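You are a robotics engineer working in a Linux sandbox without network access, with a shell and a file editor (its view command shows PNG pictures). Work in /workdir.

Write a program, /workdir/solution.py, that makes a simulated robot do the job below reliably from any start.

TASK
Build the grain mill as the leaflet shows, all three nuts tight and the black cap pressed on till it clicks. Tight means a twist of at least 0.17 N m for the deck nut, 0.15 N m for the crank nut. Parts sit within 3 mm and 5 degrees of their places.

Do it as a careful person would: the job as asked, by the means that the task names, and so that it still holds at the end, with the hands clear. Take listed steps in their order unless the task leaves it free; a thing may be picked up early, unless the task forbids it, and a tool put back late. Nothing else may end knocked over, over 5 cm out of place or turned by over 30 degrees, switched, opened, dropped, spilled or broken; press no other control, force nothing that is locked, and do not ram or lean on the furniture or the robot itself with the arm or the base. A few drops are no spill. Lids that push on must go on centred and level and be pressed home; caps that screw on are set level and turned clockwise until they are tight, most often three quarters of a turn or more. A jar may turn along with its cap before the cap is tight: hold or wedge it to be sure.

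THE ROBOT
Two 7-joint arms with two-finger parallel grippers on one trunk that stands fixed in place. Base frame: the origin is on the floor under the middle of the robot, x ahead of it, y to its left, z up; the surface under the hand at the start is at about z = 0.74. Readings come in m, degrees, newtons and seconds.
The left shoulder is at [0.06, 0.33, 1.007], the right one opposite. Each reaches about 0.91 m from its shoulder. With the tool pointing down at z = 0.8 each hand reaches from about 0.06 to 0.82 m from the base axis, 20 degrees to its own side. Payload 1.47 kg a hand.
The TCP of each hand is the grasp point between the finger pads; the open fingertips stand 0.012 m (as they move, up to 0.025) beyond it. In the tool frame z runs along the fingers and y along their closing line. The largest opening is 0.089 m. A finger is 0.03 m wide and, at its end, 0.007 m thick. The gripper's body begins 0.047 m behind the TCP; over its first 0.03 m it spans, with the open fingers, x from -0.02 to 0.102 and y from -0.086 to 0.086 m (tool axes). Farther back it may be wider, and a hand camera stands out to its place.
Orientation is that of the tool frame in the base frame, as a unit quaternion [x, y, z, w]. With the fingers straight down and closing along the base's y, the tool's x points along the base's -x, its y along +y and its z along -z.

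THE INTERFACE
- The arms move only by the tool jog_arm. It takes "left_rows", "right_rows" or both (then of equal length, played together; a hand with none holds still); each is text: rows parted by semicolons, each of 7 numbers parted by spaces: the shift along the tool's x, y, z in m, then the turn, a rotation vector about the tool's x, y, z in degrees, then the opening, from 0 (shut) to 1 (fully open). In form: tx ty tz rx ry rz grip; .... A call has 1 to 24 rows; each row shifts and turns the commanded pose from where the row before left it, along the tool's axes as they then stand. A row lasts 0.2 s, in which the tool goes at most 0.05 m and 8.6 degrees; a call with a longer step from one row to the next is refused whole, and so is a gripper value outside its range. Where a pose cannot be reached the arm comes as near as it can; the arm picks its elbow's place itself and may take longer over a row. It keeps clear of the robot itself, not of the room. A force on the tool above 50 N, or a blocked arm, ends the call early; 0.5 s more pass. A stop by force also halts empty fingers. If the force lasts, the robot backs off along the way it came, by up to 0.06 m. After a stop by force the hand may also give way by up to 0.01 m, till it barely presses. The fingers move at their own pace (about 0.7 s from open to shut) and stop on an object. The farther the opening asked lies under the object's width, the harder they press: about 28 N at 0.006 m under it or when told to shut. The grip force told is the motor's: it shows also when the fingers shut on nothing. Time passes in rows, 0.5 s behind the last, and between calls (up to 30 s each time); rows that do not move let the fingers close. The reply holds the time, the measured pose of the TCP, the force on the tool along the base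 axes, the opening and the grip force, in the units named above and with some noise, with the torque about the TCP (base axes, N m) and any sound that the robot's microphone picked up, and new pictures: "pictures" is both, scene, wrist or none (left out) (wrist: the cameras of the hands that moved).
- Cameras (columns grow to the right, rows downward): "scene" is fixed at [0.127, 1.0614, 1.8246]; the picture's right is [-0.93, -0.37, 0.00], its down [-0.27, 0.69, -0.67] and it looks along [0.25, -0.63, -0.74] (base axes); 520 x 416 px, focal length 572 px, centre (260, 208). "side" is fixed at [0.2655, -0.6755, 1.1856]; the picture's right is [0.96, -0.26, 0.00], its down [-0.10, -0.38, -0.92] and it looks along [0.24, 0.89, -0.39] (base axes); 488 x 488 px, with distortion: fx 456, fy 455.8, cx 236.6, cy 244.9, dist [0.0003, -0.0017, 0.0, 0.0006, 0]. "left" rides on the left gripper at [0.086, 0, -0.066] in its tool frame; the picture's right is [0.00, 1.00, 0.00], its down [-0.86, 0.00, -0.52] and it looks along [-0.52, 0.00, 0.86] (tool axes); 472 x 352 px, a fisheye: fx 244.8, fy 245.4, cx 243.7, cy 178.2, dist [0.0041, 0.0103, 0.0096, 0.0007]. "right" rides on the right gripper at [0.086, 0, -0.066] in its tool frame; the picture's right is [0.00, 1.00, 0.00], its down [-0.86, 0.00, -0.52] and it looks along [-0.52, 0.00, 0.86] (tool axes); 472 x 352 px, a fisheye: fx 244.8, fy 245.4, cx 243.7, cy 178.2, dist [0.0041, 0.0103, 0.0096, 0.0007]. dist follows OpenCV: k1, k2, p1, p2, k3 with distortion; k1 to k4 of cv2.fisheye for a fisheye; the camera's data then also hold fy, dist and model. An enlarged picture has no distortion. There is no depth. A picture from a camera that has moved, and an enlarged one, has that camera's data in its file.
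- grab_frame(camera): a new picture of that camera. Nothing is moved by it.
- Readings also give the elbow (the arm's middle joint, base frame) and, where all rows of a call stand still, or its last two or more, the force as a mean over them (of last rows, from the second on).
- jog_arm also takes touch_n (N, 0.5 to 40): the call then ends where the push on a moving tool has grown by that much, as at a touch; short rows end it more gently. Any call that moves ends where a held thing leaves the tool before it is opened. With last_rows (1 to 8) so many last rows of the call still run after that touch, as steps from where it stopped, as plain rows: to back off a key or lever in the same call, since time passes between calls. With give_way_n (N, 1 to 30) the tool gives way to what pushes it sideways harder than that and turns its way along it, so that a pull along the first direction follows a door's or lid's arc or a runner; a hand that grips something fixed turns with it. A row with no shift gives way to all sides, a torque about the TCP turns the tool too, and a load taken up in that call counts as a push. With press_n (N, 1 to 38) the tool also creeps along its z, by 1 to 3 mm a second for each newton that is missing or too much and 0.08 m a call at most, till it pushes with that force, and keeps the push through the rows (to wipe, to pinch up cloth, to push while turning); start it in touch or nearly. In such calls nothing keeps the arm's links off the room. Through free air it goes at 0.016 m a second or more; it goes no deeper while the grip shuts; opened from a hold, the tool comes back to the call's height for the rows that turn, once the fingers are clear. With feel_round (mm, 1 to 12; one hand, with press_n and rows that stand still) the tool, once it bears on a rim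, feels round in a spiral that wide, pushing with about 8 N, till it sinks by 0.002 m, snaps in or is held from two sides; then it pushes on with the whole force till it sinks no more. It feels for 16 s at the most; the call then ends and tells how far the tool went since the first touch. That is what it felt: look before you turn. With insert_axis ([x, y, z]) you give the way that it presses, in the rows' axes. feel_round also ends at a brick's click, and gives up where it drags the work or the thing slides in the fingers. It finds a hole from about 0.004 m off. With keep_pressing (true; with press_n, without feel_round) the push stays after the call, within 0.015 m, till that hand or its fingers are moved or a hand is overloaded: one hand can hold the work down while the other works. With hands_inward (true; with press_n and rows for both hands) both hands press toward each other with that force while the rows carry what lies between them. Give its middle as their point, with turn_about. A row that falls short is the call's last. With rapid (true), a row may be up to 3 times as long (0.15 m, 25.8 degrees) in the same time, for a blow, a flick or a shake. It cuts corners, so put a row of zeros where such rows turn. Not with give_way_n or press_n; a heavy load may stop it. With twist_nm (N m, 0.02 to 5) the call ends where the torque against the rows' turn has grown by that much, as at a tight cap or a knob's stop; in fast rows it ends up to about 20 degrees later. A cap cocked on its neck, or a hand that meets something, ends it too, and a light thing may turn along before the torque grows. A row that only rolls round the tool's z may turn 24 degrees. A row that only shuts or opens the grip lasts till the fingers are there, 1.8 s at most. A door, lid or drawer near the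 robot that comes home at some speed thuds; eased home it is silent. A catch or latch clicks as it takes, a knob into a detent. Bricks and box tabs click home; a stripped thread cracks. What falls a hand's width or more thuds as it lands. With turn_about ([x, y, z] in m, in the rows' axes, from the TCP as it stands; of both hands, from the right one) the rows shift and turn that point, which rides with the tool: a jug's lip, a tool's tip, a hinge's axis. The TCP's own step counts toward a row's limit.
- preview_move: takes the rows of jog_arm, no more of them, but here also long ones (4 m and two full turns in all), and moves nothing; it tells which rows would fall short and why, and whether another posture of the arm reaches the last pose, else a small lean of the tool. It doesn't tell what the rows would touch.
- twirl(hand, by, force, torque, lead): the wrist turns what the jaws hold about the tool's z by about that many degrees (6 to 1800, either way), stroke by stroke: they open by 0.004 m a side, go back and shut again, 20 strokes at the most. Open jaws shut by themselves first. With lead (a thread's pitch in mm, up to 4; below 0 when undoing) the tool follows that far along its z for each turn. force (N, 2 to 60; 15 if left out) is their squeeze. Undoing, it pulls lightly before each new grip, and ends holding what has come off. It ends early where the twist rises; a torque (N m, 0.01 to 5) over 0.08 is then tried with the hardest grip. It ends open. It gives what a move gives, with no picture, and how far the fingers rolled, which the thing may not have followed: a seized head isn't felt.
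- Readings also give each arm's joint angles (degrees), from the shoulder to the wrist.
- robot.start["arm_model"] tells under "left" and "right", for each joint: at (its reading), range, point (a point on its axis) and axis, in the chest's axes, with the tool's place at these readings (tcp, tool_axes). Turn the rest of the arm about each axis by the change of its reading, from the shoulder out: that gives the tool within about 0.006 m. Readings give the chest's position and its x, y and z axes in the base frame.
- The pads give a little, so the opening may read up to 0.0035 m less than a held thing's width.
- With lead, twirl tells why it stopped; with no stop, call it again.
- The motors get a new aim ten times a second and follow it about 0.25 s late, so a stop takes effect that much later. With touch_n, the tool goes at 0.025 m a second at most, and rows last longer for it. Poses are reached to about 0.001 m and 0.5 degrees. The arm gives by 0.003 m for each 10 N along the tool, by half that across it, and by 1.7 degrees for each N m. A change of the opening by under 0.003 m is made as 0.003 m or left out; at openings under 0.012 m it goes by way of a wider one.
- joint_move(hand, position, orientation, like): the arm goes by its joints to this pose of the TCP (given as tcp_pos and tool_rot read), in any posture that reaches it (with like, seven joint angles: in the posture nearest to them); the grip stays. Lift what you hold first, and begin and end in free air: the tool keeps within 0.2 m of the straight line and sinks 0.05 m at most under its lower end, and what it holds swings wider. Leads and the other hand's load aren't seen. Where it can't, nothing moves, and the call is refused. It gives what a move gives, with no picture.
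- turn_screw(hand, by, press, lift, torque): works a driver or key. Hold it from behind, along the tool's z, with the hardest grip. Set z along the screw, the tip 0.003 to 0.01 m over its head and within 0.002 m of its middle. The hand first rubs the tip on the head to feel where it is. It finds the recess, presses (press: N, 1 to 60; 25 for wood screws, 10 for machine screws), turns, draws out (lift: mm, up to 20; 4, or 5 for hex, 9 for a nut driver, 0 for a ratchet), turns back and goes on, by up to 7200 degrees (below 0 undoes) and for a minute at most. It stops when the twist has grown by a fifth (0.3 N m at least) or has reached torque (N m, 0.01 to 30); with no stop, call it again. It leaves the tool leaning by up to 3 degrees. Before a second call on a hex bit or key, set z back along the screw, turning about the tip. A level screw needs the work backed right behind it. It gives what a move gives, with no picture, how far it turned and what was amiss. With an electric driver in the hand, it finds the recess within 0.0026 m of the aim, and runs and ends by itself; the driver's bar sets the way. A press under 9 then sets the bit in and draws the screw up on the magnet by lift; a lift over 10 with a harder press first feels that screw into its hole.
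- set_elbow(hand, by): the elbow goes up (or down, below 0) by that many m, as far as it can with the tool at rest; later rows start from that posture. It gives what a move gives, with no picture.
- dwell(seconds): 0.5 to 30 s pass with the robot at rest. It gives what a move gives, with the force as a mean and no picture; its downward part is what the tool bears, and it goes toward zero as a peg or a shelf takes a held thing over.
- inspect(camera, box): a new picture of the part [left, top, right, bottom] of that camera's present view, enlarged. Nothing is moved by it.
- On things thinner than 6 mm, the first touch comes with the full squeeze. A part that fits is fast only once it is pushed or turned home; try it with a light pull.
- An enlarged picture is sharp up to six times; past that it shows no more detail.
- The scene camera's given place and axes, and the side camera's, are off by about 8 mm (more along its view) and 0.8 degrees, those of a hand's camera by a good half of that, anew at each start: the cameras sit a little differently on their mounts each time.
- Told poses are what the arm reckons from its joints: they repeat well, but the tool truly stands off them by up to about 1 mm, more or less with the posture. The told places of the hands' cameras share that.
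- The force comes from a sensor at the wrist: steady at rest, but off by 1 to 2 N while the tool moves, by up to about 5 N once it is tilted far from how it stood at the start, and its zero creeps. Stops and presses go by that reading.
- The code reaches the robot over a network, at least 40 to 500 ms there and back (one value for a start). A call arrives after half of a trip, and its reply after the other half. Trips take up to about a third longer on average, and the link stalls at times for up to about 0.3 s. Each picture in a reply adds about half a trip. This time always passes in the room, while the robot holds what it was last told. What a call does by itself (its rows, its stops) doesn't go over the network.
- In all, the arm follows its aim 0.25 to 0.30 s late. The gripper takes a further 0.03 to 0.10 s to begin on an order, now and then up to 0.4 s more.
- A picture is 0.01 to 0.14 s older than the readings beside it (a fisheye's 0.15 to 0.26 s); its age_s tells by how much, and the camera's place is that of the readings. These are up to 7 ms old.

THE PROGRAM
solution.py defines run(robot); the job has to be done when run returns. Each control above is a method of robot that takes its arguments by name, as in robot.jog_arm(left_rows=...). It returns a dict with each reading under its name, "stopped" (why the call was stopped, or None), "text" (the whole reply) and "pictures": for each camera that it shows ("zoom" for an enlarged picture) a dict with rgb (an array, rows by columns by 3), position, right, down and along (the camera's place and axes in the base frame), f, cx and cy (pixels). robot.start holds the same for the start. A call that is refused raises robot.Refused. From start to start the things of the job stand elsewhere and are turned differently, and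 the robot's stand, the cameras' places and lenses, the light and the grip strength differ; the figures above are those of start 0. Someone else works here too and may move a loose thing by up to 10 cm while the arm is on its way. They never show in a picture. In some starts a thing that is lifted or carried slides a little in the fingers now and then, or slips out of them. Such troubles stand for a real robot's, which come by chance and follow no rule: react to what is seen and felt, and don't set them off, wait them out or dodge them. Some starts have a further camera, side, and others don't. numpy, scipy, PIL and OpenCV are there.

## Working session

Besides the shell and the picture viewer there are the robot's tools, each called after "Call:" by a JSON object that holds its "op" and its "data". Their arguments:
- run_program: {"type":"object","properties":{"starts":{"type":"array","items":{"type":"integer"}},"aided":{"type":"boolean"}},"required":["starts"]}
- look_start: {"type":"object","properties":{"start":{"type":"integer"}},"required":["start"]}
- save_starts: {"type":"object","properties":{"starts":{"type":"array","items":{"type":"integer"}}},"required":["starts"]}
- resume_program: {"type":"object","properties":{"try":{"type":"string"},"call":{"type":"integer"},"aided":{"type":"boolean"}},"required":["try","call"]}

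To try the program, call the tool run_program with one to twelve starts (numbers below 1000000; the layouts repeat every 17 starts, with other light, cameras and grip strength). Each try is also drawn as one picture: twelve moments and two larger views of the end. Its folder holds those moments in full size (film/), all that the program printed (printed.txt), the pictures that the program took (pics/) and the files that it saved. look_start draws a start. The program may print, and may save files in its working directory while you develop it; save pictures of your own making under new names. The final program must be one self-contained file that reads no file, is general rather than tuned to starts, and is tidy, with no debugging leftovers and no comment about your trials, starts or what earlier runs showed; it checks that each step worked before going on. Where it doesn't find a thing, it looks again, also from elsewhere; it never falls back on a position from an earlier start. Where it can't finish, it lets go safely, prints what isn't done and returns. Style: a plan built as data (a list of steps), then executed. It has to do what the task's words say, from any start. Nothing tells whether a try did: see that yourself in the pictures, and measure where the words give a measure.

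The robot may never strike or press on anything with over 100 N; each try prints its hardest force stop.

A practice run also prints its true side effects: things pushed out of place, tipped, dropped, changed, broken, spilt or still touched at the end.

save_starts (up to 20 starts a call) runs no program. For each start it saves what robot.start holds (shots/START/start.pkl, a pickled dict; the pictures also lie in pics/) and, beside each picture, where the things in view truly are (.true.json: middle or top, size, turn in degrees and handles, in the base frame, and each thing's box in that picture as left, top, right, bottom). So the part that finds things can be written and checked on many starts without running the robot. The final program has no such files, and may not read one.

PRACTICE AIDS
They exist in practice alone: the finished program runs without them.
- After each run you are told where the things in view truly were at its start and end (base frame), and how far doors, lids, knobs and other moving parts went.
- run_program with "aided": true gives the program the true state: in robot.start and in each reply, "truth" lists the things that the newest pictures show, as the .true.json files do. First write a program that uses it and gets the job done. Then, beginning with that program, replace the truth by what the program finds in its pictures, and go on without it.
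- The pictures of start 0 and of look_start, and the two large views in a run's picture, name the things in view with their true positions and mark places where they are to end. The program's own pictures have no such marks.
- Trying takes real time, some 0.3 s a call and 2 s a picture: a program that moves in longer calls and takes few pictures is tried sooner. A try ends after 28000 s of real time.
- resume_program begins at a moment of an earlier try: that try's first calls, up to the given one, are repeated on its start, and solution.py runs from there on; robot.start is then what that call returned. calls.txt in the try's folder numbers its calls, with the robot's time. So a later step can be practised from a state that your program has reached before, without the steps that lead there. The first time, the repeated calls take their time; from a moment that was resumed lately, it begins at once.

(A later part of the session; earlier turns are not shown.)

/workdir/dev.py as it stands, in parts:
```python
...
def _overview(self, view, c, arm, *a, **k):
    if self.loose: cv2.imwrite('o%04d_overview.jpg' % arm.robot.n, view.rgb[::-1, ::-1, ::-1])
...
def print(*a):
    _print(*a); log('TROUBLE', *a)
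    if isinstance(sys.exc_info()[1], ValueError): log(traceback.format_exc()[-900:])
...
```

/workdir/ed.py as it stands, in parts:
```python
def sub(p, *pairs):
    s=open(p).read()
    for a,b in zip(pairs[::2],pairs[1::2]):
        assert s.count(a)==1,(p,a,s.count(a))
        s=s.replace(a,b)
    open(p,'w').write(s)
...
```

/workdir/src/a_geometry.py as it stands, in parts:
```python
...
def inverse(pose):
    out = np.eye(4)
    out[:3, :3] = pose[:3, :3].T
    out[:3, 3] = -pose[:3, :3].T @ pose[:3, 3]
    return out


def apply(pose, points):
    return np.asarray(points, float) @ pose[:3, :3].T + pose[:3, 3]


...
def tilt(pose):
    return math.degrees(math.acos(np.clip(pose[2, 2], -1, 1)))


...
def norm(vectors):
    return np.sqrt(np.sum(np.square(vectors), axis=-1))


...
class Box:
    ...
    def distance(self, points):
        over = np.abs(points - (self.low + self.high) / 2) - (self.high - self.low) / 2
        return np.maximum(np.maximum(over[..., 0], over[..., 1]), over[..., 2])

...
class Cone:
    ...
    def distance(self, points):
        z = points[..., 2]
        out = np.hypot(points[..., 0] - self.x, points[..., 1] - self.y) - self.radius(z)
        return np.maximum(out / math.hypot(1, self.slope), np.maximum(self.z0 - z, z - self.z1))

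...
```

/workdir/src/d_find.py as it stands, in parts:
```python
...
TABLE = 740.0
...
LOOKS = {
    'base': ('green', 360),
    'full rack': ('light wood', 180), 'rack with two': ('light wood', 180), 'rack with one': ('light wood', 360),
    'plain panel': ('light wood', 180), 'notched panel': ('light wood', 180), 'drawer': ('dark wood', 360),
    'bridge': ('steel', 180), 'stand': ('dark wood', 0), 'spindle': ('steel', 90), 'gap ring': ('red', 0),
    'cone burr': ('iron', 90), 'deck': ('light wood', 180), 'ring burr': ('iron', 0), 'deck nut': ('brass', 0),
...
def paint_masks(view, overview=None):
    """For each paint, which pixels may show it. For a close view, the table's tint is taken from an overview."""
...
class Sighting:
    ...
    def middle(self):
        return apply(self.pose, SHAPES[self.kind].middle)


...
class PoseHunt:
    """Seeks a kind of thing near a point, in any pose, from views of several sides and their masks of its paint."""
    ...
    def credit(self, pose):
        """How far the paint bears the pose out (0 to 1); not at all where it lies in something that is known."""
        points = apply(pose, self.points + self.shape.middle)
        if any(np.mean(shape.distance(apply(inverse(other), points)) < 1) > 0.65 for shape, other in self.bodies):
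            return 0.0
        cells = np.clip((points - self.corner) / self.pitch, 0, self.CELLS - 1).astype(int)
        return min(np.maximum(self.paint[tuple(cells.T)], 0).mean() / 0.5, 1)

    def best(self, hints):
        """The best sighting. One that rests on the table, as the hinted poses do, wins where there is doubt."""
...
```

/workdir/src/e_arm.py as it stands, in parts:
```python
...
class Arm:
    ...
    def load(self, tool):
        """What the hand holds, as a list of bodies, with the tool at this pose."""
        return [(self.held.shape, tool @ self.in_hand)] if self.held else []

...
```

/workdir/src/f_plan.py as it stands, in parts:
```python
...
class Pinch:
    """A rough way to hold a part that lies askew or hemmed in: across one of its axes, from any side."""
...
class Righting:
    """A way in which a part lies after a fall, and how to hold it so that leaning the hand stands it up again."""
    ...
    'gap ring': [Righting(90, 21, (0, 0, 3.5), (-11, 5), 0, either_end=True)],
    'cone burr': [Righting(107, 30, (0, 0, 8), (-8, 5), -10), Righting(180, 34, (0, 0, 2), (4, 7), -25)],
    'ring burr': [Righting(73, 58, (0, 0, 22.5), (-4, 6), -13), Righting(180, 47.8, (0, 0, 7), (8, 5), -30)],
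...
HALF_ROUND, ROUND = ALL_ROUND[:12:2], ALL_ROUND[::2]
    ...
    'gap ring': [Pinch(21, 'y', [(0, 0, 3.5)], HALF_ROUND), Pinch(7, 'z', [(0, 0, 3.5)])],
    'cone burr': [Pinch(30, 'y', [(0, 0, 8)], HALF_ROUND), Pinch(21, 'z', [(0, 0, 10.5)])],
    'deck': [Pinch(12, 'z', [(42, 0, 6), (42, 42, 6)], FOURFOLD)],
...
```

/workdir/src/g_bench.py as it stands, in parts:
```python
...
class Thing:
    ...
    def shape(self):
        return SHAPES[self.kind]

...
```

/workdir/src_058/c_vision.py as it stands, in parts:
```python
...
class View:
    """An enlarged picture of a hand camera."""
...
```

```bash
cd /workdir && export OMP_NUM_THREADS=1 OPENBLAS_NUM_THREADS=1 && grep -A6 -h "choose .* w 30\(.00\)\? lean" runs/0[456]*/log.txt | grep "jaws 20" | cut -c1-40 | tr '\n' ';'; python - <<'E'
from ed import *
sub('src/d_find.py', '''        """How far the paint bears the pose out (0 to 1); not at all where it lies in something that is known."""
''', '''        """How far the paint bears the pose out (0 to 1). It counts for less where it reaches into the table or into a
        known thing, and not at all where it lies in one."""
''', '''        return min(np.maximum(self.paint[tuple(cells.T)], 0).mean() / 0.5, 1)
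''', '''        surface = apply(pose, self.shape.sparse)
        gaps = [surface[:, 2] - TABLE] + [shape.distance(apply(inverse(at), surface)) for shape, at in self.bodies]
        sunk = np.mean(np.min(gaps, 0) < -4) > 0.03
        return min(np.maximum(self.paint[tuple(cells.T)], 0).mean() / 0.5, 1) * (0.7 if sunk else 1)
''')
sub('src/f_plan.py', "Righting(107, 30, (0, 0, 8)", "Righting(107, 32.5, (0, 0, 8)", "[Pinch(30, 'y', [(0, 0, 8)], HALF_ROUND)", "[Pinch(32.5, 'y', [(0, 0, 8)], HALF_ROUND)")
E
cat > t_64.py <<'E'
import glob, pickle, json, re, time, sys
exec(''.join(open(f).read() for f in sorted(glob.glob('src/[a-j]_*.py'))))
def test(job):
    R,m=job; V=pickle.load(open(R+'views.pkl','rb')); d=pickle.load(open(R+'state_-1.pkl','rb')); kind=m[1]
    things=[Thing(*t) for t in d['loose'] if t[0]!=kind]+[Thing(*t) for t in d['mill'].values()]
    pics=sorted(glob.glob(R+'pics/*_zoom.png'), key=lambda f:int(f.split('/')[-1].split('_')[0]))
    def view(n):
        v=V[n]; return View(dict(rgb=cv2.imread(pics[v['k']])[:,:,::-1].copy(),f=v['f'],cx=v['cx'],cy=v['cy']),v['tool'],v['mount'],v['opening'])
    overs=sorted(int(f.split('/o')[-1][:4]) for f in glob.glob(R+'o*_overview.jpg'))
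    n=int(m[0]); point=np.array([float(x) for x in m[2].split()]); ns=[k for k in sorted(V) if k<=n and k not in overs][-3:]
    over=view(max(k for k in overs if k<n)); views=[view(k) for k in ns]
    masks=[paint_masks(v,over)[LOOKS[kind][0]] for v in views]; out=''
    for _ in range(2):
        h=PoseHunt(kind,point,views,masks,things); r=h.best([]); out+=' | %s tilt %.0f %.2f'%(r.middle.round(),tilt(r.pose),r.score)
        if norm(h.heart-point)<20 or r.score>.46: break
        point=h.heart
    return R[5:],n,kind,out,'was',m[3]
import multiprocessing as mp
J=[]
for R,ns in (('064_start15',(267,)),('063_start0',(130,)),('063_start5',(92,)),('063_start6',(89,)),('063_start13',(90,)),('063_start10',(90,)),('063_start8',(89,)),('063_start2',(91,))):
    R='runs/'+R+'/'; J+=[(R,m) for m in re.findall(r'EXAMINED #(\d+) ([a-z ]+) \[([^\]]*)\] -> (.*)',open(R+'log.txt').read()) if int(m[0]) in ns]
with mp.get_context('fork').Pool(2) as p:
    for r in p.map(test,J,1): print(*r)
E
time python t_64.py
```

```text
  #137 jaws 20.0 -> 33.7 F [0.0 0.2 0.5];  #172 jaws 20.0 -> 34.1 F [0.3 0.0 1.0];  #209 jaws 20.0 -> 33.2 F [0.4 -0.4 0.2;  #246 jaws 20.0 -> 33.2 F [0.2 -0.2 0.6;  #283 jaws 20.0 -> 32.8 F [0.0 0.0 0.6];064_start15/ 267 crank  | [578.  77. 783.] tilt 0 0.64 was [578.1 76.4 743.0] tilt 179 0.66 askew
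063_start0/ 130 cap  | [534. 272. 759.] tilt 30 0.40 was [534.3 272.0 758.8] tilt 30 0.39 askew
063_start5/ 92 plain panel  | [569.  38. 801.] tilt 90 0.70 was [569.0 38.4 800.9] tilt 90 0.70 askew
063_start6/ 89 plain panel  | [707.  30. 790.] tilt 19 0.66 was [707.0 30.0 789.7] tilt 19 0.66 askew
063_start13/ 90 plain panel  | [723. 156. 762.] tilt 90 0.67 was [723.1 156.0 762.0] tilt 90 0.67 askew
063_start10/ 90 deck nut  | [464. -76. 750.] tilt 30 0.63 was [464.4 -75.7 750.1] tilt 30 0.63 askew
063_start8/ 89 plain panel  | [ 775. -125.  769.] tilt 46 0.65 was [774.9 -125.2 769.4] tilt 46 0.65 askew
063_start2/ 91 plain panel  | [659. -39. 794.] tilt 0 0.73 was [658.7 -38.7 794.2] tilt 0 0.73 askew
real	0m24.530s
user	0m46.163s
sys	0m1.297s
```

```bash
cd /workdir && export OMP_NUM_THREADS=1 OPENBLAS_NUM_THREADS=1 && cat src/[a-j]_*.py > solution.py && rm -rf src_065 && cp -r src src_065 && awk 'length>120' solution.py; python -m py_compile solution.py; python -m pyflakes solution.py 2>&1 | head; wc solution.py; sed -n 1,30p solution.py; python - <<'E'
import ast, re, collections
s = open('solution.py').read(); t = ast.parse(s)
words = collections.Counter(re.findall(r'[A-Za-z_]\w*', s))
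names = [n.name for n in ast.walk(t) if isinstance(n, (ast.FunctionDef, ast.ClassDef))] + [x.id for n in t.body if isinstance(n, ast.Assign) for g in n.targets for x in ast.walk(g) if isinstance(x, ast.Name)] + [a.asname or a.name for n in t.body if isinstance(n, (ast.Import, ast.ImportFrom)) for a in n.names]
print('unused:', [n for n in names if words[n] < 2])
E
```

```text
python3.13: No module named pyflakes
  2730  16447 137362 solution.py
"""Builds the grain mill as its leaflet shows.

The hand cameras find each part by fitting the edges of its known shape to enlarged pictures. STEPS tells where each
part goes and PLAN lists all that is to be done; run() works through that list. Lengths are in millimetres and angles
in degrees, but for what is passed to the robot.
"""

import contextlib
import copy
import functools
import itertools
import math
from collections.abc import Callable
from dataclasses import dataclass, field, replace

import cv2
import numpy as np
from scipy.ndimage import gaussian_filter
from scipy.optimize import linear_sum_assignment
from scipy.spatial.transform import Rotation

# ----------------------------------------------------------------------------
# Poses (4 x 4 matrices) and solid shapes
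# ----------------------------------------------------------------------------

UP = np.array([0.0, 0.0, 1.0])


def frame(position=(0, 0, 0), turn=(0, 0, 0)):
    """The pose with this position and this rotation vector (degrees)."""
unused: []
```

Call:
{"op": "run_program", "data": {"starts": [100,101,102,103,104,105,106,107,108,109,110,111]}}

```text
start 100: the program ran to its end; ended at 1700 s after 935 calls; force stops 0; side effects: mill rest was pushed out of place; picture: runs/065_start100/film.png
truly, at the start (base frame, m): mill base middle [0.646, 0.096, 0.798], turned -90.0 degrees; notched side panel middle [0.712, 0.441, 0.783], turned -123.0 degrees; plain back panel middle [0.742, 0.421, 0.783], turned -123.0 degrees; notched side panel middle [0.772, 0.401, 0.783], turned -123.0 degrees; meal drawer middle [0.719, 0.286, 0.776], turned -2.0 degrees; spindle bridge middle [0.544, 0.257, 0.75], turned -84.0 degrees; square spindle middle [0.771, 0.022, 0.806], turned -89.0 degrees; gap ring middle [0.753, 0.182, 0.743], turned -85.0 degrees; cone burr middle [0.515, -0.163, 0.75], turned 94.0 degrees; bearing sleeve middle [0.714, -0.025, 0.765], turned -12.0 degrees; mill deck middle [0.524, 0.415, 0.756], turned 143.0 degrees; ring burr middle [0.44, 0.008, 0.753], turned 97.0 degrees; copper hopper middle [0.78, -0.165, 0.762], turned 24.0 degrees; mill crank middle [0.407, -0.188, 0.766], turned -15.0 degrees; crank grip middle [0.538, -0.01, 0.755], turned 3.0 degrees; deck nut middle [0.499, 0.145, 0.746], turned -88.0 degrees
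truly, at the end (base frame, m): mill base middle [0.646, 0.096, 0.798], turned -90.0 degrees; notched side panel middle [0.645, 0.144, 0.795], turned -180.0 degrees; plain back panel middle [0.694, 0.095, 0.795], turned 90.0 degrees; notched side panel middle [0.646, 0.048, 0.795], turned -180.0 degrees; meal drawer middle [0.632, 0.095, 0.794], turned -90.0 degrees; spindle bridge middle [0.645, 0.096, 0.803], turned -90.0 degrees; square spindle middle [0.645, 0.094, 0.857], turned -86.0 degrees; gap ring middle [0.645, 0.096, 0.82], turned -72.0 degrees; cone burr middle [0.646, 0.095, 0.834], turned -175.0 degrees; bearing sleeve middle [0.645, 0.094, 0.87], turned -20.0 degrees; mill deck middle [0.646, 0.095, 0.839], turned 90.0 degrees; ring burr middle [0.645, 0.094, 0.84], turned 126.0 degrees; copper hopper middle [0.645, 0.094, 0.869], turned 88.0 degrees; mill crank middle [0.646, 0.057, 0.919], turned -89.0 degrees; crank grip middle [0.647, 0.02, 0.918], turned 64.0 degrees; deck nut middle [0.694, 0.048, 0.851], turned -9.0 degrees
fit the spindle: the spindle is not all the way down
fit the deck: the deck slipped out of the fingers
fit the deck: the fingers met something on their way to the deck
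fit the sleeve: the sleeve slipped out of the fingers
The mill is built.

start 101: the program ran to its end; ended at 1425 s after 871 calls; force stops 0; side effects: none; picture: runs/065_start101/film.png
truly, at the start (base frame, m): mill base middle [0.62, 0.006, 0.798], turned -88.0 degrees; notched side panel middle [0.653, 0.303, 0.783], turned -95.0 degrees; plain back panel middle [0.689, 0.299, 0.783], turned -95.0 degrees; notched side panel middle [0.725, 0.296, 0.783], turned -95.0 degrees; meal drawer middle [0.659, 0.168, 0.776], turned -30.0 degrees; spindle bridge middle [0.586, 0.429, 0.75], turned -168.0 degrees; square spindle middle [0.694, -0.152, 0.806], turned -93.0 degrees; gap ring middle [0.67, -0.214, 0.743], turned 49.0 degrees; cone burr middle [0.535, -0.256, 0.75], turned -55.0 degrees; bearing sleeve middle [0.497, -0.138, 0.765], turned -124.0 degrees; mill deck middle [0.434, 0.351, 0.758], turned 88.0 degrees; ring burr middle [0.799, -0.282, 0.753], turned -1.0 degrees; copper hopper middle [0.54, -0.363, 0.762], turned -177.0 degrees; mill crank middle [0.386, -0.172, 0.766], turned 39.0 degrees; crank grip middle [0.683, -0.313, 0.755], turned 109.0 degrees; deck nut middle [0.417, 0.041, 0.746], turned 160.0 degrees
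truly, at the end (base frame, m): mill base middle [0.62, 0.006, 0.798], turned -88.0 degrees; notched side panel middle [0.619, 0.054, 0.795], turned -178.0 degrees; plain back panel middle [0.668, 0.006, 0.795], turned 92.0 degrees; notched side panel middle [0.622, -0.042, 0.795], turned -178.0 degrees; meal drawer middle [0.607, 0.005, 0.794], turned -88.0 degrees; spindle bridge middle [0.621, 0.007, 0.803], turned 92.0 degrees; square spindle middle [0.62, 0.004, 0.857], turned -92.0 degrees; gap ring middle [0.621, 0.005, 0.82], turned -164.0 degrees; cone burr middle [0.62, 0.006, 0.834], turned -94.0 degrees; bearing sleeve middle [0.62, 0.004, 0.87], turned -117.0 degrees; mill deck middle [0.619, 0.005, 0.839], turned -88.0 degrees; ring burr middle [0.62, 0.005, 0.84], turned -12.0 degrees; copper hopper middle [0.62, 0.004, 0.869], turned -87.0 degrees; mill crank middle [0.621, -0.033, 0.919], turned -90.0 degrees; crank grip middle [0.621, -0.07, 0.919], turned 137.0 degrees; deck nut middle [0.57, 0.052, 0.851], turned 127.0 degrees
fit the ring burr: the ring burr is no longer where it was
fit the crank: the crank slipped out of the fingers
The mill is built.

start 102: the program ran to its end; ended at 1323 s after 819 calls; force stops 0; side effects: none; picture: runs/065_start102/film.png
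truly, at the start (base frame, m): mill base middle [0.616, 0.151, 0.798], turned -87.0 degrees; notched side panel middle [0.671, 0.506, 0.783], turned -103.0 degrees; plain back panel middle [0.706, 0.498, 0.783], turned -103.0 degrees; notched side panel middle [0.741, 0.489, 0.783], turned -103.0 degrees; meal drawer middle [0.607, 0.352, 0.776], turned -90.0 degrees; spindle bridge middle [0.431, 0.245, 0.75], turned 53.0 degrees; square spindle middle [0.666, 0.027, 0.806], turned -73.0 degrees; gap ring middle [0.564, -0.106, 0.743], turned 7.0 degrees; cone burr middle [0.431, -0.184, 0.75], turned 45.0 degrees; bearing sleeve middle [0.658, -0.203, 0.765], turned -119.0 degrees; mill deck middle [0.482, 0.528, 0.754], turned 148.0 degrees; ring burr middle [0.575, 0.009, 0.753], turned 25.0 degrees; copper hopper middle [0.702, -0.088, 0.762], turned -90.0 degrees; mill crank middle [0.558, -0.165, 0.766], turned 24.0 degrees; crank grip middle [0.462, -0.007, 0.755], turned -6.0 degrees; deck nut middle [0.506, 0.172, 0.746], turned -40.0 degrees
truly, at the end (base frame, m): mill base middle [0.616, 0.151, 0.798], turned -87.0 degrees; notched side panel middle [0.615, 0.199, 0.795], turned -177.0 degrees; plain back panel middle [0.664, 0.153, 0.795], turned 93.0 degrees; notched side panel middle [0.619, 0.103, 0.795], turned -177.0 degrees; meal drawer middle [0.603, 0.151, 0.794], turned -87.0 degrees; spindle bridge middle [0.617, 0.152, 0.803], turned -87.0 degrees; square spindle middle [0.617, 0.149, 0.857], turned -86.0 degrees; gap ring middle [0.618, 0.151, 0.82], turned 163.0 degrees; cone burr middle [0.617, 0.151, 0.834], turned 95.0 degrees; bearing sleeve middle [0.617, 0.149, 0.87], turned -16.0 degrees; mill deck middle [0.616, 0.15, 0.839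], turned -87.0 degrees; ring burr middle [0.616, 0.149, 0.84], turned 43.0 degrees; copper hopper middle [0.616, 0.149, 0.869], turned -87.0 degrees; mill crank middle [0.619, 0.112, 0.919], turned -87.0 degrees; crank grip middle [0.621, 0.075, 0.918], turned 8.0 degrees; deck nut middle [0.666, 0.105, 0.851], turned -172.0 degrees
The mill is built.

start 103: the program ran to its end; ended at 1813 s after 914 calls; force stops 0; side effects: none; picture: runs/065_start103/film.png
truly, at the start (base frame, m): mill base middle [0.605, -0.032, 0.798], turned -4.0 degrees; notched side panel middle [0.637, 0.358, 0.783], turned -80.0 degrees; plain back panel middle [0.673, 0.365, 0.783], turned -80.0 degrees; notched side panel middle [0.708, 0.371, 0.783], turned -80.0 degrees; meal drawer middle [0.63, 0.237, 0.776], turned -11.0 degrees; spindle bridge middle [0.407, 0.094, 0.75], turned 137.0 degrees; square spindle middle [0.737, -0.138, 0.806], turned -73.0 degrees; gap ring middle [0.468, -0.053, 0.743], turned 95.0 degrees; cone burr middle [0.365, -0.241, 0.75], turned 157.0 degrees; bearing sleeve middle [0.548, 0.159, 0.765], turned -173.0 degrees; mill deck middle [0.394, 0.248, 0.746], turned 2.0 degrees; ring burr middle [0.62, -0.29, 0.753], turned 9.0 degrees; copper hopper middle [0.748, -0.255, 0.762], turned -180.0 degrees; mill crank middle [0.618, -0.152, 0.766], turned 4.0 degrees; crank grip middle [0.529, -0.164, 0.755], turned 8.0 degrees; deck nut middle [0.689, 0.125, 0.746], turned 89.0 degrees
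truly, at the end (base frame, m): mill base middle [0.605, -0.032, 0.798], turned -4.0 degrees; notched side panel middle [0.557, -0.029, 0.795], turned -94.0 degrees; plain back panel middle [0.608, 0.016, 0.795], turned -4.0 degrees; notched side panel middle [0.653, -0.035, 0.795], turned -94.0 degrees; meal drawer middle [0.603, -0.045, 0.794], turned -4.0 degrees; spindle bridge middle [0.605, -0.033, 0.803], turned 176.0 degrees; square spindle middle [0.606, -0.032, 0.857], turned 177.0 degrees; gap ring middle [0.605, -0.033, 0.82], turned 138.0 degrees; cone burr middle [0.606, -0.032, 0.834], turned 86.0 degrees; bearing sleeve middle [0.606, -0.032, 0.87], turned 16.0 degrees; mill deck middle [0.605, -0.033, 0.839], turned 176.0 degrees; ring burr middle [0.606, -0.032, 0.84], turned 37.0 degrees; copper hopper middle [0.606, -0.032, 0.869], turned 175.0 degrees; mill crank middle [0.643, -0.034, 0.92], turned -5.0 degrees; crank grip middle [0.68, -0.037, 0.92], turned -158.0 degrees; deck nut middle [0.554, -0.077, 0.851], turned 56.0 degrees
fit the bridge: the bridge slipped out of the fingers
fit the back deck nut: the deck nut slipped out of the fingers
fit the back deck nut: the deck nut slipped out of the fingers
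The mill is built.

start 104: the program ran to its end; ended at 1156 s after 623 calls; force stops 0; side effects: none; picture: runs/065_start104/film.png
truly, at the start (base frame, m): mill base middle [0.609, -0.057, 0.798], turned -86.0 degrees; notched side panel middle [0.732, 0.278, 0.783], turned -116.0 degrees; plain back panel middle [0.765, 0.263, 0.783], turned -116.0 degrees; notched side panel middle [0.797, 0.247, 0.783], turned -116.0 degrees; meal drawer middle [0.395, 0.013, 0.776], turned -169.0 degrees; spindle bridge middle [0.595, 0.119, 0.75], turned 151.0 degrees; square spindle middle [0.678, -0.193, 0.806], turned -80.0 degrees; gap ring middle [0.574, -0.343, 0.743], turned 102.0 degrees; cone burr middle [0.378, -0.108, 0.75], turned 161.0 degrees; bearing sleeve middle [0.33, -0.082, 0.765], turned 2.0 degrees; mill deck middle [0.422, 0.201, 0.754], turned 31.0 degrees; ring burr middle [0.476, -0.166, 0.753], turned -96.0 degrees; copper hopper middle [0.677, -0.305, 0.762], turned -163.0 degrees; mill crank middle [0.546, -0.261, 0.766], turned 73.0 degrees; crank grip middle [0.574, -0.46, 0.755], turned 59.0 degrees; deck nut middle [0.541, -0.183, 0.746], turned 67.0 degrees
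truly, at the end (base frame, m): mill base middle [0.609, -0.057, 0.798], turned -86.0 degrees; notched side panel middle [0.605, -0.009, 0.795], turned -176.0 degrees; plain back panel middle [0.657, -0.053, 0.795], turned 94.0 degrees; notched side panel middle [0.612, -0.105, 0.795], turned -176.0 degrees; meal drawer middle [0.595, -0.058, 0.794], turned -86.0 degrees; spindle bridge middle [0.609, -0.057, 0.803], turned 94.0 degrees; square spindle middle [0.609, -0.057, 0.857], turned -89.0 degrees; gap ring middle [0.609, -0.057, 0.82], turned -3.0 degrees; cone burr middle [0.609, -0.057, 0.834], turned 87.0 degrees; bearing sleeve middle [0.33, -0.082, 0.765], turned 2.0 degrees; mill deck middle [0.609, -0.057, 0.839], turned 94.0 degrees; ring burr middle [0.61, -0.057, 0.84], turned -92.0 degrees; copper hopper middle [0.677, -0.305, 0.762], turned -163.0 degrees; mill crank middle [0.546, -0.261, 0.766], turned 73.0 degrees; crank grip middle [0.574, -0.46, 0.755], turned 59.0 degrees; deck nut middle [0.558, -0.012, 0.851], turned 90.0 degrees
fit the back deck nut: no hand can get at the deck nut
fit the back deck nut: no hand can get at the deck nut
fit the back deck nut: no hand can get at the deck nut
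fit the back deck nut: no hand can get at the deck nut
fit the back deck nut: no hand can get at the deck nut
fit the back deck nut: no hand can get at the deck nut
fit the back deck nut: no hand can get at the deck nut
fit the back deck nut: no hand can get at the deck nut
fit the back deck nut: no hand can get at the deck nut
fit the back deck nut: no hand can get at the deck nut
Not done: fit the back deck nut; fit the hopper; fit the sleeve; fit the crank; fit the crank nut; fit the crank grip; fit the cap; point the crank as on the leaflet; point the hopper as on the leaflet

start 105: the program ran to its end; ended at 1686 s after 890 calls; force stops 0; side effects: none; picture: runs/065_start105/film.png
truly, at the start (base frame, m): mill base middle [0.655, 0.133, 0.798], turned -94.0 degrees; notched side panel middle [0.708, 0.46, 0.783], turned -72.0 degrees; plain back panel middle [0.742, 0.471, 0.783], turned -72.0 degrees; notched side panel middle [0.777, 0.482, 0.783], turned -72.0 degrees; meal drawer middle [0.688, 0.285, 0.776], turned -75.0 degrees; spindle bridge middle [0.538, 0.281, 0.75], turned -121.0 degrees; square spindle middle [0.696, 0.001, 0.806], turned -63.0 degrees; gap ring middle [0.508, 0.142, 0.743], turned 164.0 degrees; cone burr middle [0.48, -0.255, 0.75], turned -32.0 degrees; bearing sleeve middle [0.545, 0.062, 0.765], turned -9.0 degrees; mill deck middle [0.546, 0.552, 0.753], turned 29.0 degrees; ring burr middle [0.57, -0.061, 0.753], turned -19.0 degrees; copper hopper middle [0.698, -0.104, 0.762], turned 92.0 degrees; mill crank middle [0.399, -0.017, 0.766], turned 107.0 degrees; crank grip middle [0.484, -0.046, 0.755], turned 38.0 degrees; deck nut middle [0.326, 0.164, 0.746], turned 120.0 degrees
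truly, at the end (base frame, m): mill base middle [0.655, 0.133, 0.798], turned -94.0 degrees; notched side panel middle [0.658, 0.181, 0.795], turned -4.0 degrees; plain back panel middle [0.703, 0.13, 0.795], turned -94.0 degrees; notched side panel middle [0.652, 0.085, 0.795], turned 176.0 degrees; meal drawer middle [0.641, 0.134, 0.794], turned -94.0 degrees; spindle bridge middle [0.655, 0.134, 0.803], turned 86.0 degrees; square spindle middle [0.655, 0.133, 0.857], turned -1.0 degrees; gap ring middle [0.655, 0.133, 0.82], turned -48.0 degrees; cone burr middle [0.655, 0.134, 0.834], turned 90.0 degrees; bearing sleeve middle [0.655, 0.133, 0.87], turned 23.0 degrees; mill deck middle [0.655, 0.134, 0.839], turned 86.0 degrees; ring burr middle [0.655, 0.134, 0.84], turned -7.0 degrees; copper hopper middle [0.655, 0.133, 0.869], turned 87.0 degrees; mill crank middle [0.652, 0.096, 0.92], turned -94.0 degrees; crank grip middle [0.65, 0.06, 0.92], turned 64.0 degrees; deck nut middle [0.61, 0.185, 0.851], turned -5.0 degrees
fit the bridge: the bridge is no longer where it was
The mill is built.

start 106: the program ran to its end; ended at 544 s after 236 calls; force stops 0; side effects: none; picture: runs/065_start106/film.png
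truly, at the start (base frame, m): mill base middle [0.588, 0.01, 0.798], turned 0.0 degrees; notched side panel middle [0.678, 0.331, 0.783], turned -68.0 degrees; plain back panel middle [0.712, 0.344, 0.783], turned -68.0 degrees; notched side panel middle [0.745, 0.358, 0.783], turned -68.0 degrees; meal drawer middle [0.676, 0.218, 0.776], turned -104.0 degrees; spindle bridge middle [0.516, 0.181, 0.75], turned 124.0 degrees; square spindle middle [0.663, -0.154, 0.806], turned -108.0 degrees; gap ring middle [0.454, -0.237, 0.743], turned 155.0 degrees; cone burr middle [0.456, 0.027, 0.75], turned -17.0 degrees; bearing sleeve middle [0.361, 0.003, 0.765], turned 120.0 degrees; mill deck middle [0.376, 0.183, 0.746], turned -112.0 degrees; ring burr middle [0.722, -0.032, 0.753], turned -5.0 degrees; copper hopper middle [0.753, -0.309, 0.762], turned -95.0 degrees; mill crank middle [0.518, -0.239, 0.766], turned 76.0 degrees; crank grip middle [0.386, -0.133, 0.755], turned 152.0 degrees; deck nut middle [0.487, 0.416, 0.746], turned -48.0 degrees
truly, at the end (base frame, m): mill base middle [0.588, 0.01, 0.798], turned 0.0 degrees; notched side panel middle [0.678, 0.33, 0.783], turned -68.0 degrees; plain back panel middle [0.718, 0.043, 0.744], turned -2.0 degrees; notched side panel middle [0.745, 0.358, 0.783], turned -68.0 degrees; meal drawer middle [0.674, 0.218, 0.776], turned -104.0 degrees; spindle bridge middle [0.516, 0.181, 0.75], turned 124.0 degrees; square spindle middle [0.663, -0.154, 0.806], turned -108.0 degrees; gap ring middle [0.454, -0.237, 0.743], turned 155.0 degrees; cone burr middle [0.456, 0.027, 0.75], turned -17.0 degrees; bearing sleeve middle [0.361, 0.003, 0.765], turned 120.0 degrees; mill deck middle [0.376, 0.183,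 0.746], turned -112.0 degrees; ring burr middle [0.441, -0.05, 0.753], turned 86.0 degrees; copper hopper middle [0.753, -0.309, 0.762], turned -95.0 degrees; mill crank middle [0.518, -0.239, 0.766], turned 76.0 degrees; crank grip middle [0.386, -0.133, 0.755], turned 152.0 degrees; deck nut middle [0.487, 0.416, 0.746], turned -48.0 degrees
fit the back panel: the plain panel slipped out of the fingers
fit the back panel: no hand can get at the plain panel
fit the back panel: no hand can get at the plain panel
fit the back panel: no hand can get at the plain panel
fit the back panel: no hand can get at the plain panel
fit the back panel: no hand can get at the plain panel
fit the back panel: no hand can get at the plain panel
fit the back panel: no hand can get at the plain panel
fit the back panel: no hand can get at the plain panel
fit the back panel: no hand can get at the plain panel
Not done: fit the back panel; fit the left panel; fit the right panel; fit the drawer; fit the bridge; fit the spindle; fit the gap ring; fit the cone burr; fit the deck; fit the ring burr; fit the front deck nut; fit the back deck nut; fit the hopper; fit the sleeve; fit the crank; fit the crank nut; fit the crank grip; fit the cap; point the crank as on the leaflet; point the hopper as on the leaflet

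start 107: the program ran to its end; ended at 1472 s after 825 calls; force stops 0; side effects: none; picture: runs/065_start107/film.png
truly, at the start (base frame, m): mill base middle [0.591, 0.039, 0.798], turned -91.0 degrees; notched side panel middle [0.684, 0.351, 0.783], turned -97.0 degrees; plain back panel middle [0.719, 0.347, 0.783], turned -97.0 degrees; notched side panel middle [0.755, 0.343, 0.783], turned -97.0 degrees; meal drawer middle [0.577, 0.24, 0.776], turned -60.0 degrees; spindle bridge middle [0.433, 0.104, 0.75], turned -105.0 degrees; square spindle middle [0.716, -0.075, 0.806], turned -118.0 degrees; gap ring middle [0.735, 0.158, 0.743], turned 33.0 degrees; cone burr middle [0.396, -0.041, 0.75], turned 111.0 degrees; bearing sleeve middle [0.599, -0.119, 0.765], turned 113.0 degrees; mill deck middle [0.506, 0.427, 0.754], turned -80.0 degrees; ring burr middle [0.397, -0.12, 0.753], turned -151.0 degrees; copper hopper middle [0.761, -0.285, 0.762], turned -46.0 degrees; mill crank middle [0.582, -0.288, 0.766], turned -177.0 degrees; crank grip middle [0.472, -0.09, 0.755], turned 28.0 degrees; deck nut middle [0.445, 0.224, 0.746], turned 72.0 degrees
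truly, at the end (base frame, m): mill base middle [0.591, 0.039, 0.798], turned -91.0 degrees; notched side panel middle [0.592, 0.087, 0.795], turned 179.0 degrees; plain back panel middle [0.639, 0.038, 0.795], turned 89.0 degrees; notched side panel middle [0.59, -0.009, 0.795], turned 179.0 degrees; meal drawer middle [0.578, 0.04, 0.794], turned -91.0 degrees; spindle bridge middle [0.591, 0.04, 0.803], turned -91.0 degrees; square spindle middle [0.591, 0.038, 0.857], turned -180.0 degrees; gap ring middle [0.592, 0.039, 0.82], turned 20.0 degrees; cone burr middle [0.591, 0.039, 0.834], turned 180.0 degrees; bearing sleeve middle [0.591, 0.038, 0.87], turned 163.0 degrees; mill deck middle [0.59, 0.039, 0.839], turned 89.0 degrees; ring burr middle [0.591, 0.039, 0.84], turned -133.0 degrees; copper hopper middle [0.591, 0.038, 0.869], turned 91.0 degrees; mill crank middle [0.591, 0.001, 0.919], turned -91.0 degrees; crank grip middle [0.591, -0.036, 0.919], turned 40.0 degrees; deck nut middle [0.544, 0.088, 0.851], turned 41.0 degrees
fit the ring burr: the ring burr is no longer where it was
The mill is built.

start 108: the program ran to its end; ended at 1387 s after 830 calls; force stops 0; side effects: none; picture: runs/065_start108/film.png
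truly, at the start (base frame, m): mill base middle [0.608, 0.058, 0.798], turned -92.0 degrees; notched side panel middle [0.681, 0.423, 0.783], turned -81.0 degrees; plain back panel middle [0.716, 0.429, 0.783], turned -81.0 degrees; notched side panel middle [0.752, 0.434, 0.783], turned -81.0 degrees; meal drawer middle [0.71, 0.274, 0.776], turned -177.0 degrees; spindle bridge middle [0.418, 0.435, 0.75], turned 74.0 degrees; square spindle middle [0.64, -0.089, 0.806], turned -117.0 degrees; gap ring middle [0.619, 0.175, 0.743], turned 83.0 degrees; cone burr middle [0.535, 0.228, 0.75], turned -51.0 degrees; bearing sleeve middle [0.475, -0.004, 0.765], turned 23.0 degrees; mill deck middle [0.555, 0.416, 0.758], turned 101.0 degrees; ring burr middle [0.453, 0.089, 0.753], turned 57.0 degrees; copper hopper middle [0.664, -0.23, 0.762], turned 129.0 degrees; mill crank middle [0.448, -0.288, 0.766], turned 38.0 degrees; crank grip middle [0.411, -0.154, 0.755], turned -2.0 degrees; deck nut middle [0.416, 0.197, 0.746], turned -73.0 degrees
truly, at the end (base frame, m): mill base middle [0.608, 0.058, 0.798], turned -92.0 degrees; notched side panel middle [0.611, 0.107, 0.795], turned -2.0 degrees; plain back panel middle [0.656, 0.057, 0.795], turned -93.0 degrees; notched side panel middle [0.607, 0.011, 0.795], turned -2.0 degrees; meal drawer middle [0.594, 0.059, 0.794], turned -92.0 degrees; spindle bridge middle [0.609, 0.059, 0.803], turned -92.0 degrees; square spindle middle [0.609, 0.057, 0.857], turned -177.0 degrees; gap ring middle [0.61, 0.058, 0.82], turned 104.0 degrees; cone burr middle [0.609, 0.058, 0.834], turned 6.0 degrees; bearing sleeve middle [0.608, 0.058, 0.87], turned 48.0 degrees; mill deck middle [0.608, 0.059, 0.839], turned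 -92.0 degrees; ring burr middle [0.608, 0.058, 0.84], turned 69.0 degrees; copper hopper middle [0.608, 0.057, 0.869], turned -90.0 degrees; mill crank middle [0.608, 0.02, 0.919], turned -89.0 degrees; crank grip middle [0.608, -0.017, 0.919], turned -5.0 degrees; deck nut middle [0.655, 0.009, 0.851], turned -106.0 degrees
The mill is built.

start 109: the program ran to its end; ended at 1546 s after 843 calls; force stops 0; side effects: none; picture: runs/065_start109/film.png
truly, at the start (base frame, m): mill base middle [0.59, 0.063, 0.798], turned -5.0 degrees; notched side panel middle [0.707, 0.355, 0.783], turned -64.0 degrees; plain back panel middle [0.74, 0.371, 0.783], turned -64.0 degrees; notched side panel middle [0.772, 0.387, 0.783], turned -64.0 degrees; meal drawer middle [0.631, 0.258, 0.776], turned -91.0 degrees; spindle bridge middle [0.368, 0.136, 0.75], turned -51.0 degrees; square spindle middle [0.725, -0.098, 0.806], turned -105.0 degrees; gap ring middle [0.657, -0.106, 0.743], turned 150.0 degrees; cone burr middle [0.594, -0.264, 0.75], turned 39.0 degrees; bearing sleeve middle [0.576, -0.075, 0.765], turned 151.0 degrees; mill deck middle [0.466, 0.353, 0.758], turned 84.0 degrees; ring burr middle [0.39, 0.015, 0.753], turned 142.0 degrees; copper hopper middle [0.687, -0.229, 0.762], turned 91.0 degrees; mill crank middle [0.562, -0.124, 0.766], turned -168.0 degrees; crank grip middle [0.728, -0.037, 0.755], turned -75.0 degrees; deck nut middle [0.452, 0.117, 0.746], turned 11.0 degrees
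truly, at the end (base frame, m): mill base middle [0.589, 0.063, 0.798], turned -5.0 degrees; notched side panel middle [0.542, 0.067, 0.795], turned -95.0 degrees; plain back panel middle [0.594, 0.111, 0.795], turned -5.0 degrees; notched side panel middle [0.637, 0.059, 0.795], turned -95.0 degrees; meal drawer middle [0.588, 0.049, 0.794], turned -5.0 degrees; spindle bridge middle [0.589, 0.063, 0.803], turned -5.0 degrees; square spindle middle [0.591, 0.062, 0.857], turned -3.0 degrees; gap ring middle [0.589, 0.063, 0.82], turned 12.0 degrees; cone burr middle [0.59, 0.062, 0.834], turned 86.0 degrees; bearing sleeve middle [0.591, 0.062, 0.87], turned -92.0 degrees; mill deck middle [0.59, 0.062, 0.839], turned -5.0 degrees; ring burr middle [0.591, 0.062, 0.84], turned 139.0 degrees; copper hopper middle [0.591, 0.061, 0.869], turned 176.0 degrees; mill crank middle [0.627, 0.058, 0.92], turned -4.0 degrees; crank grip middle [0.664, 0.055, 0.919], turned 21.0 degrees; deck nut middle [0.538, 0.019, 0.851], turned 20.0 degrees
The mill is built.

start 110: the program ran to its end; ended at 1867 s after 1041 calls; force stops 0; side effects: none; picture: runs/065_start110/film.png
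truly, at the start (base frame, m): mill base middle [0.599, 0.032, 0.798], turned -87.0 degrees; notched side panel middle [0.671, 0.361, 0.783], turned -80.0 degrees; plain back panel middle [0.707, 0.368, 0.783], turned -80.0 degrees; notched side panel middle [0.742, 0.374, 0.783], turned -80.0 degrees; meal drawer middle [0.417, 0.117, 0.776], turned 58.0 degrees; spindle bridge middle [0.383, -0.078, 0.75], turned 112.0 degrees; square spindle middle [0.72, -0.101, 0.806], turned -69.0 degrees; gap ring middle [0.487, -0.016, 0.743], turned -125.0 degrees; cone burr middle [0.395, -0.23, 0.75], turned -101.0 degrees; bearing sleeve middle [0.717, -0.001, 0.765], turned -76.0 degrees; mill deck middle [0.427, 0.275, 0.753], turned -172.0 degrees; ring burr middle [0.566, -0.124, 0.753], turned -120.0 degrees; copper hopper middle [0.699, -0.228, 0.762], turned 80.0 degrees; mill crank middle [0.529, -0.299, 0.766], turned -104.0 degrees; crank grip middle [0.482, -0.161, 0.755], turned 54.0 degrees; deck nut middle [0.701, 0.205, 0.746], turned 116.0 degrees
truly, at the end (base frame, m): mill base middle [0.599, 0.032, 0.798], turned -87.0 degrees; notched side panel middle [0.597, 0.08, 0.795], turned 3.0 degrees; plain back panel middle [0.647, 0.034, 0.795], turned -87.0 degrees; notched side panel middle [0.602, -0.016, 0.795], turned 3.0 degrees; meal drawer middle [0.584, 0.031, 0.794], turned -87.0 degrees; spindle bridge middle [0.6, 0.033, 0.803], turned 93.0 degrees; square spindle middle [0.6, 0.031, 0.857], turned -85.0 degrees; gap ring middle [0.6, 0.033, 0.82], turned 17.0 degrees; cone burr middle [0.6, 0.032, 0.834], turned -87.0 degrees; bearing sleeve middle [0.6, 0.031, 0.87], turned -67.0 degrees; mill deck middle [0.599, 0.032, 0.839], turned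 93.0 degrees; ring burr middle [0.6, 0.031, 0.84], turned -102.0 degrees; copper hopper middle [0.6, 0.03, 0.869], turned 94.0 degrees; mill crank middle [0.603, -0.006, 0.919], turned -86.0 degrees; crank grip middle [0.605, -0.043, 0.919], turned 72.0 degrees; deck nut middle [0.549, 0.077, 0.851], turned 102.0 degrees
move the parts that the mill would shut in: the deck nut is no longer where it was
fit the bridge: the bridge is no longer where it was
fit the back deck nut: the deck nut is no longer where it was
The mill is built.

start 111: the program ran to its end; ended at 1705 s after 825 calls; force stops 0; side effects: none; picture: runs/065_start111/film.png
truly, at the start (base frame, m): mill base middle [0.625, 0.041, 0.798], turned -91.0 degrees; notched side panel middle [0.733, 0.341, 0.783], turned -75.0 degrees; plain back panel middle [0.768, 0.35, 0.783], turned -75.0 degrees; notched side panel middle [0.802, 0.359, 0.783], turned -75.0 degrees; meal drawer middle [0.683, 0.21, 0.776], turned -27.0 degrees; spindle bridge middle [0.492, 0.047, 0.75], turned -87.0 degrees; square spindle middle [0.725, -0.092, 0.806], turned -90.0 degrees; gap ring middle [0.513, -0.086, 0.743], turned -175.0 degrees; cone burr middle [0.536, -0.178, 0.75], turned -62.0 degrees; bearing sleeve middle [0.424, 0.021, 0.765], turned -30.0 degrees; mill deck middle [0.561, 0.416, 0.757], turned 27.0 degrees; ring burr middle [0.587, -0.302, 0.753], turned 175.0 degrees; copper hopper middle [0.745, -0.278, 0.762], turned 174.0 degrees; mill crank middle [0.358, -0.228, 0.766], turned 11.0 degrees; crank grip middle [0.655, -0.122, 0.755], turned 171.0 degrees; deck nut middle [0.507, 0.151, 0.746], turned 28.0 degrees
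truly, at the end (base frame, m): mill base middle [0.625, 0.041, 0.798], turned -91.0 degrees; notched side panel middle [0.625, 0.09, 0.795], turned -1.0 degrees; plain back panel middle [0.674, 0.04, 0.795], turned -91.0 degrees; notched side panel middle [0.624, -0.007, 0.795], turned 179.0 degrees; meal drawer middle [0.613, 0.04, 0.794], turned -91.0 degrees; spindle bridge middle [0.625, 0.042, 0.803], turned -91.0 degrees; square spindle middle [0.624, 0.04, 0.857], turned -94.0 degrees; gap ring middle [0.624, 0.042, 0.82], turned 59.0 degrees; cone burr middle [0.624, 0.042, 0.834], turned -94.0 degrees; bearing sleeve middle [0.624, 0.04, 0.87], turned -27.0 degrees; mill deck middle [0.624, 0.041, 0.839], turned -91.0 degrees; ring burr middle [0.624, 0.04, 0.84], turned -157.0 degrees; copper hopper middle [0.624, 0.039, 0.869], turned -89.0 degrees; mill crank middle [0.624, 0.003, 0.919], turned -91.0 degrees; crank grip middle [0.623, -0.034, 0.919], turned -177.0 degrees; deck nut middle [0.578, 0.09, 0.851], turned -12.0 degrees
The mill is built.
```

```bash
cd /workdir; cat > t_m.py <<'E'
import cv2, numpy as np, glob, sys
def pics(run): return sorted(glob.glob(f'runs/{run}/pics/*_zoom.png'), key=lambda f: int(f.split('/')[-1].split('_')[0]))
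def tile(fs, cols, size):
    ims = []
    for f in fs:
        im = cv2.resize(cv2.imread(f)[::-1, ::-1].copy(), (size, size)); cv2.putText(im, f.split('/')[-1][:-9], (3, 14), 0, .5, (0, 0, 255), 1); ims.append(im)
    ims += [np.zeros_like(ims[0])] * (-len(ims) % cols)
    return np.vstack([np.hstack(ims[i:i + cols]) for i in range(0, len(ims), cols)])
E
python - <<'E'
from t_m import *
a = pics('065_start104'); b = pics('065_start106')
cv2.imwrite('v/m.png', tile(a[-4:] + [a[3], a[6]] + b[-4:] + b[-22:-20], 4, 320))
E
tail -5 runs/065_start104/calls.txt; ls runs/065_start104 runs/065_start104/film
```

```text
619 1140.7 s inspect
620 1144.8 s jog_arm
621 1145.9 s dwell
622 1146.0 s inspect
623 1155.8 s joint_move
runs/065_start104:
calls.txt
film
film.png
pics
printed.txt
solution.py

runs/065_start104/film:
00_0s.png
01_39s.png
02_77s.png
03_129s.png
04_190s.png
05_272s.png
06_379s.png
07_538s.png
08_738s.png
09_868s.png
10_1037s.png
11_1156s.png
```

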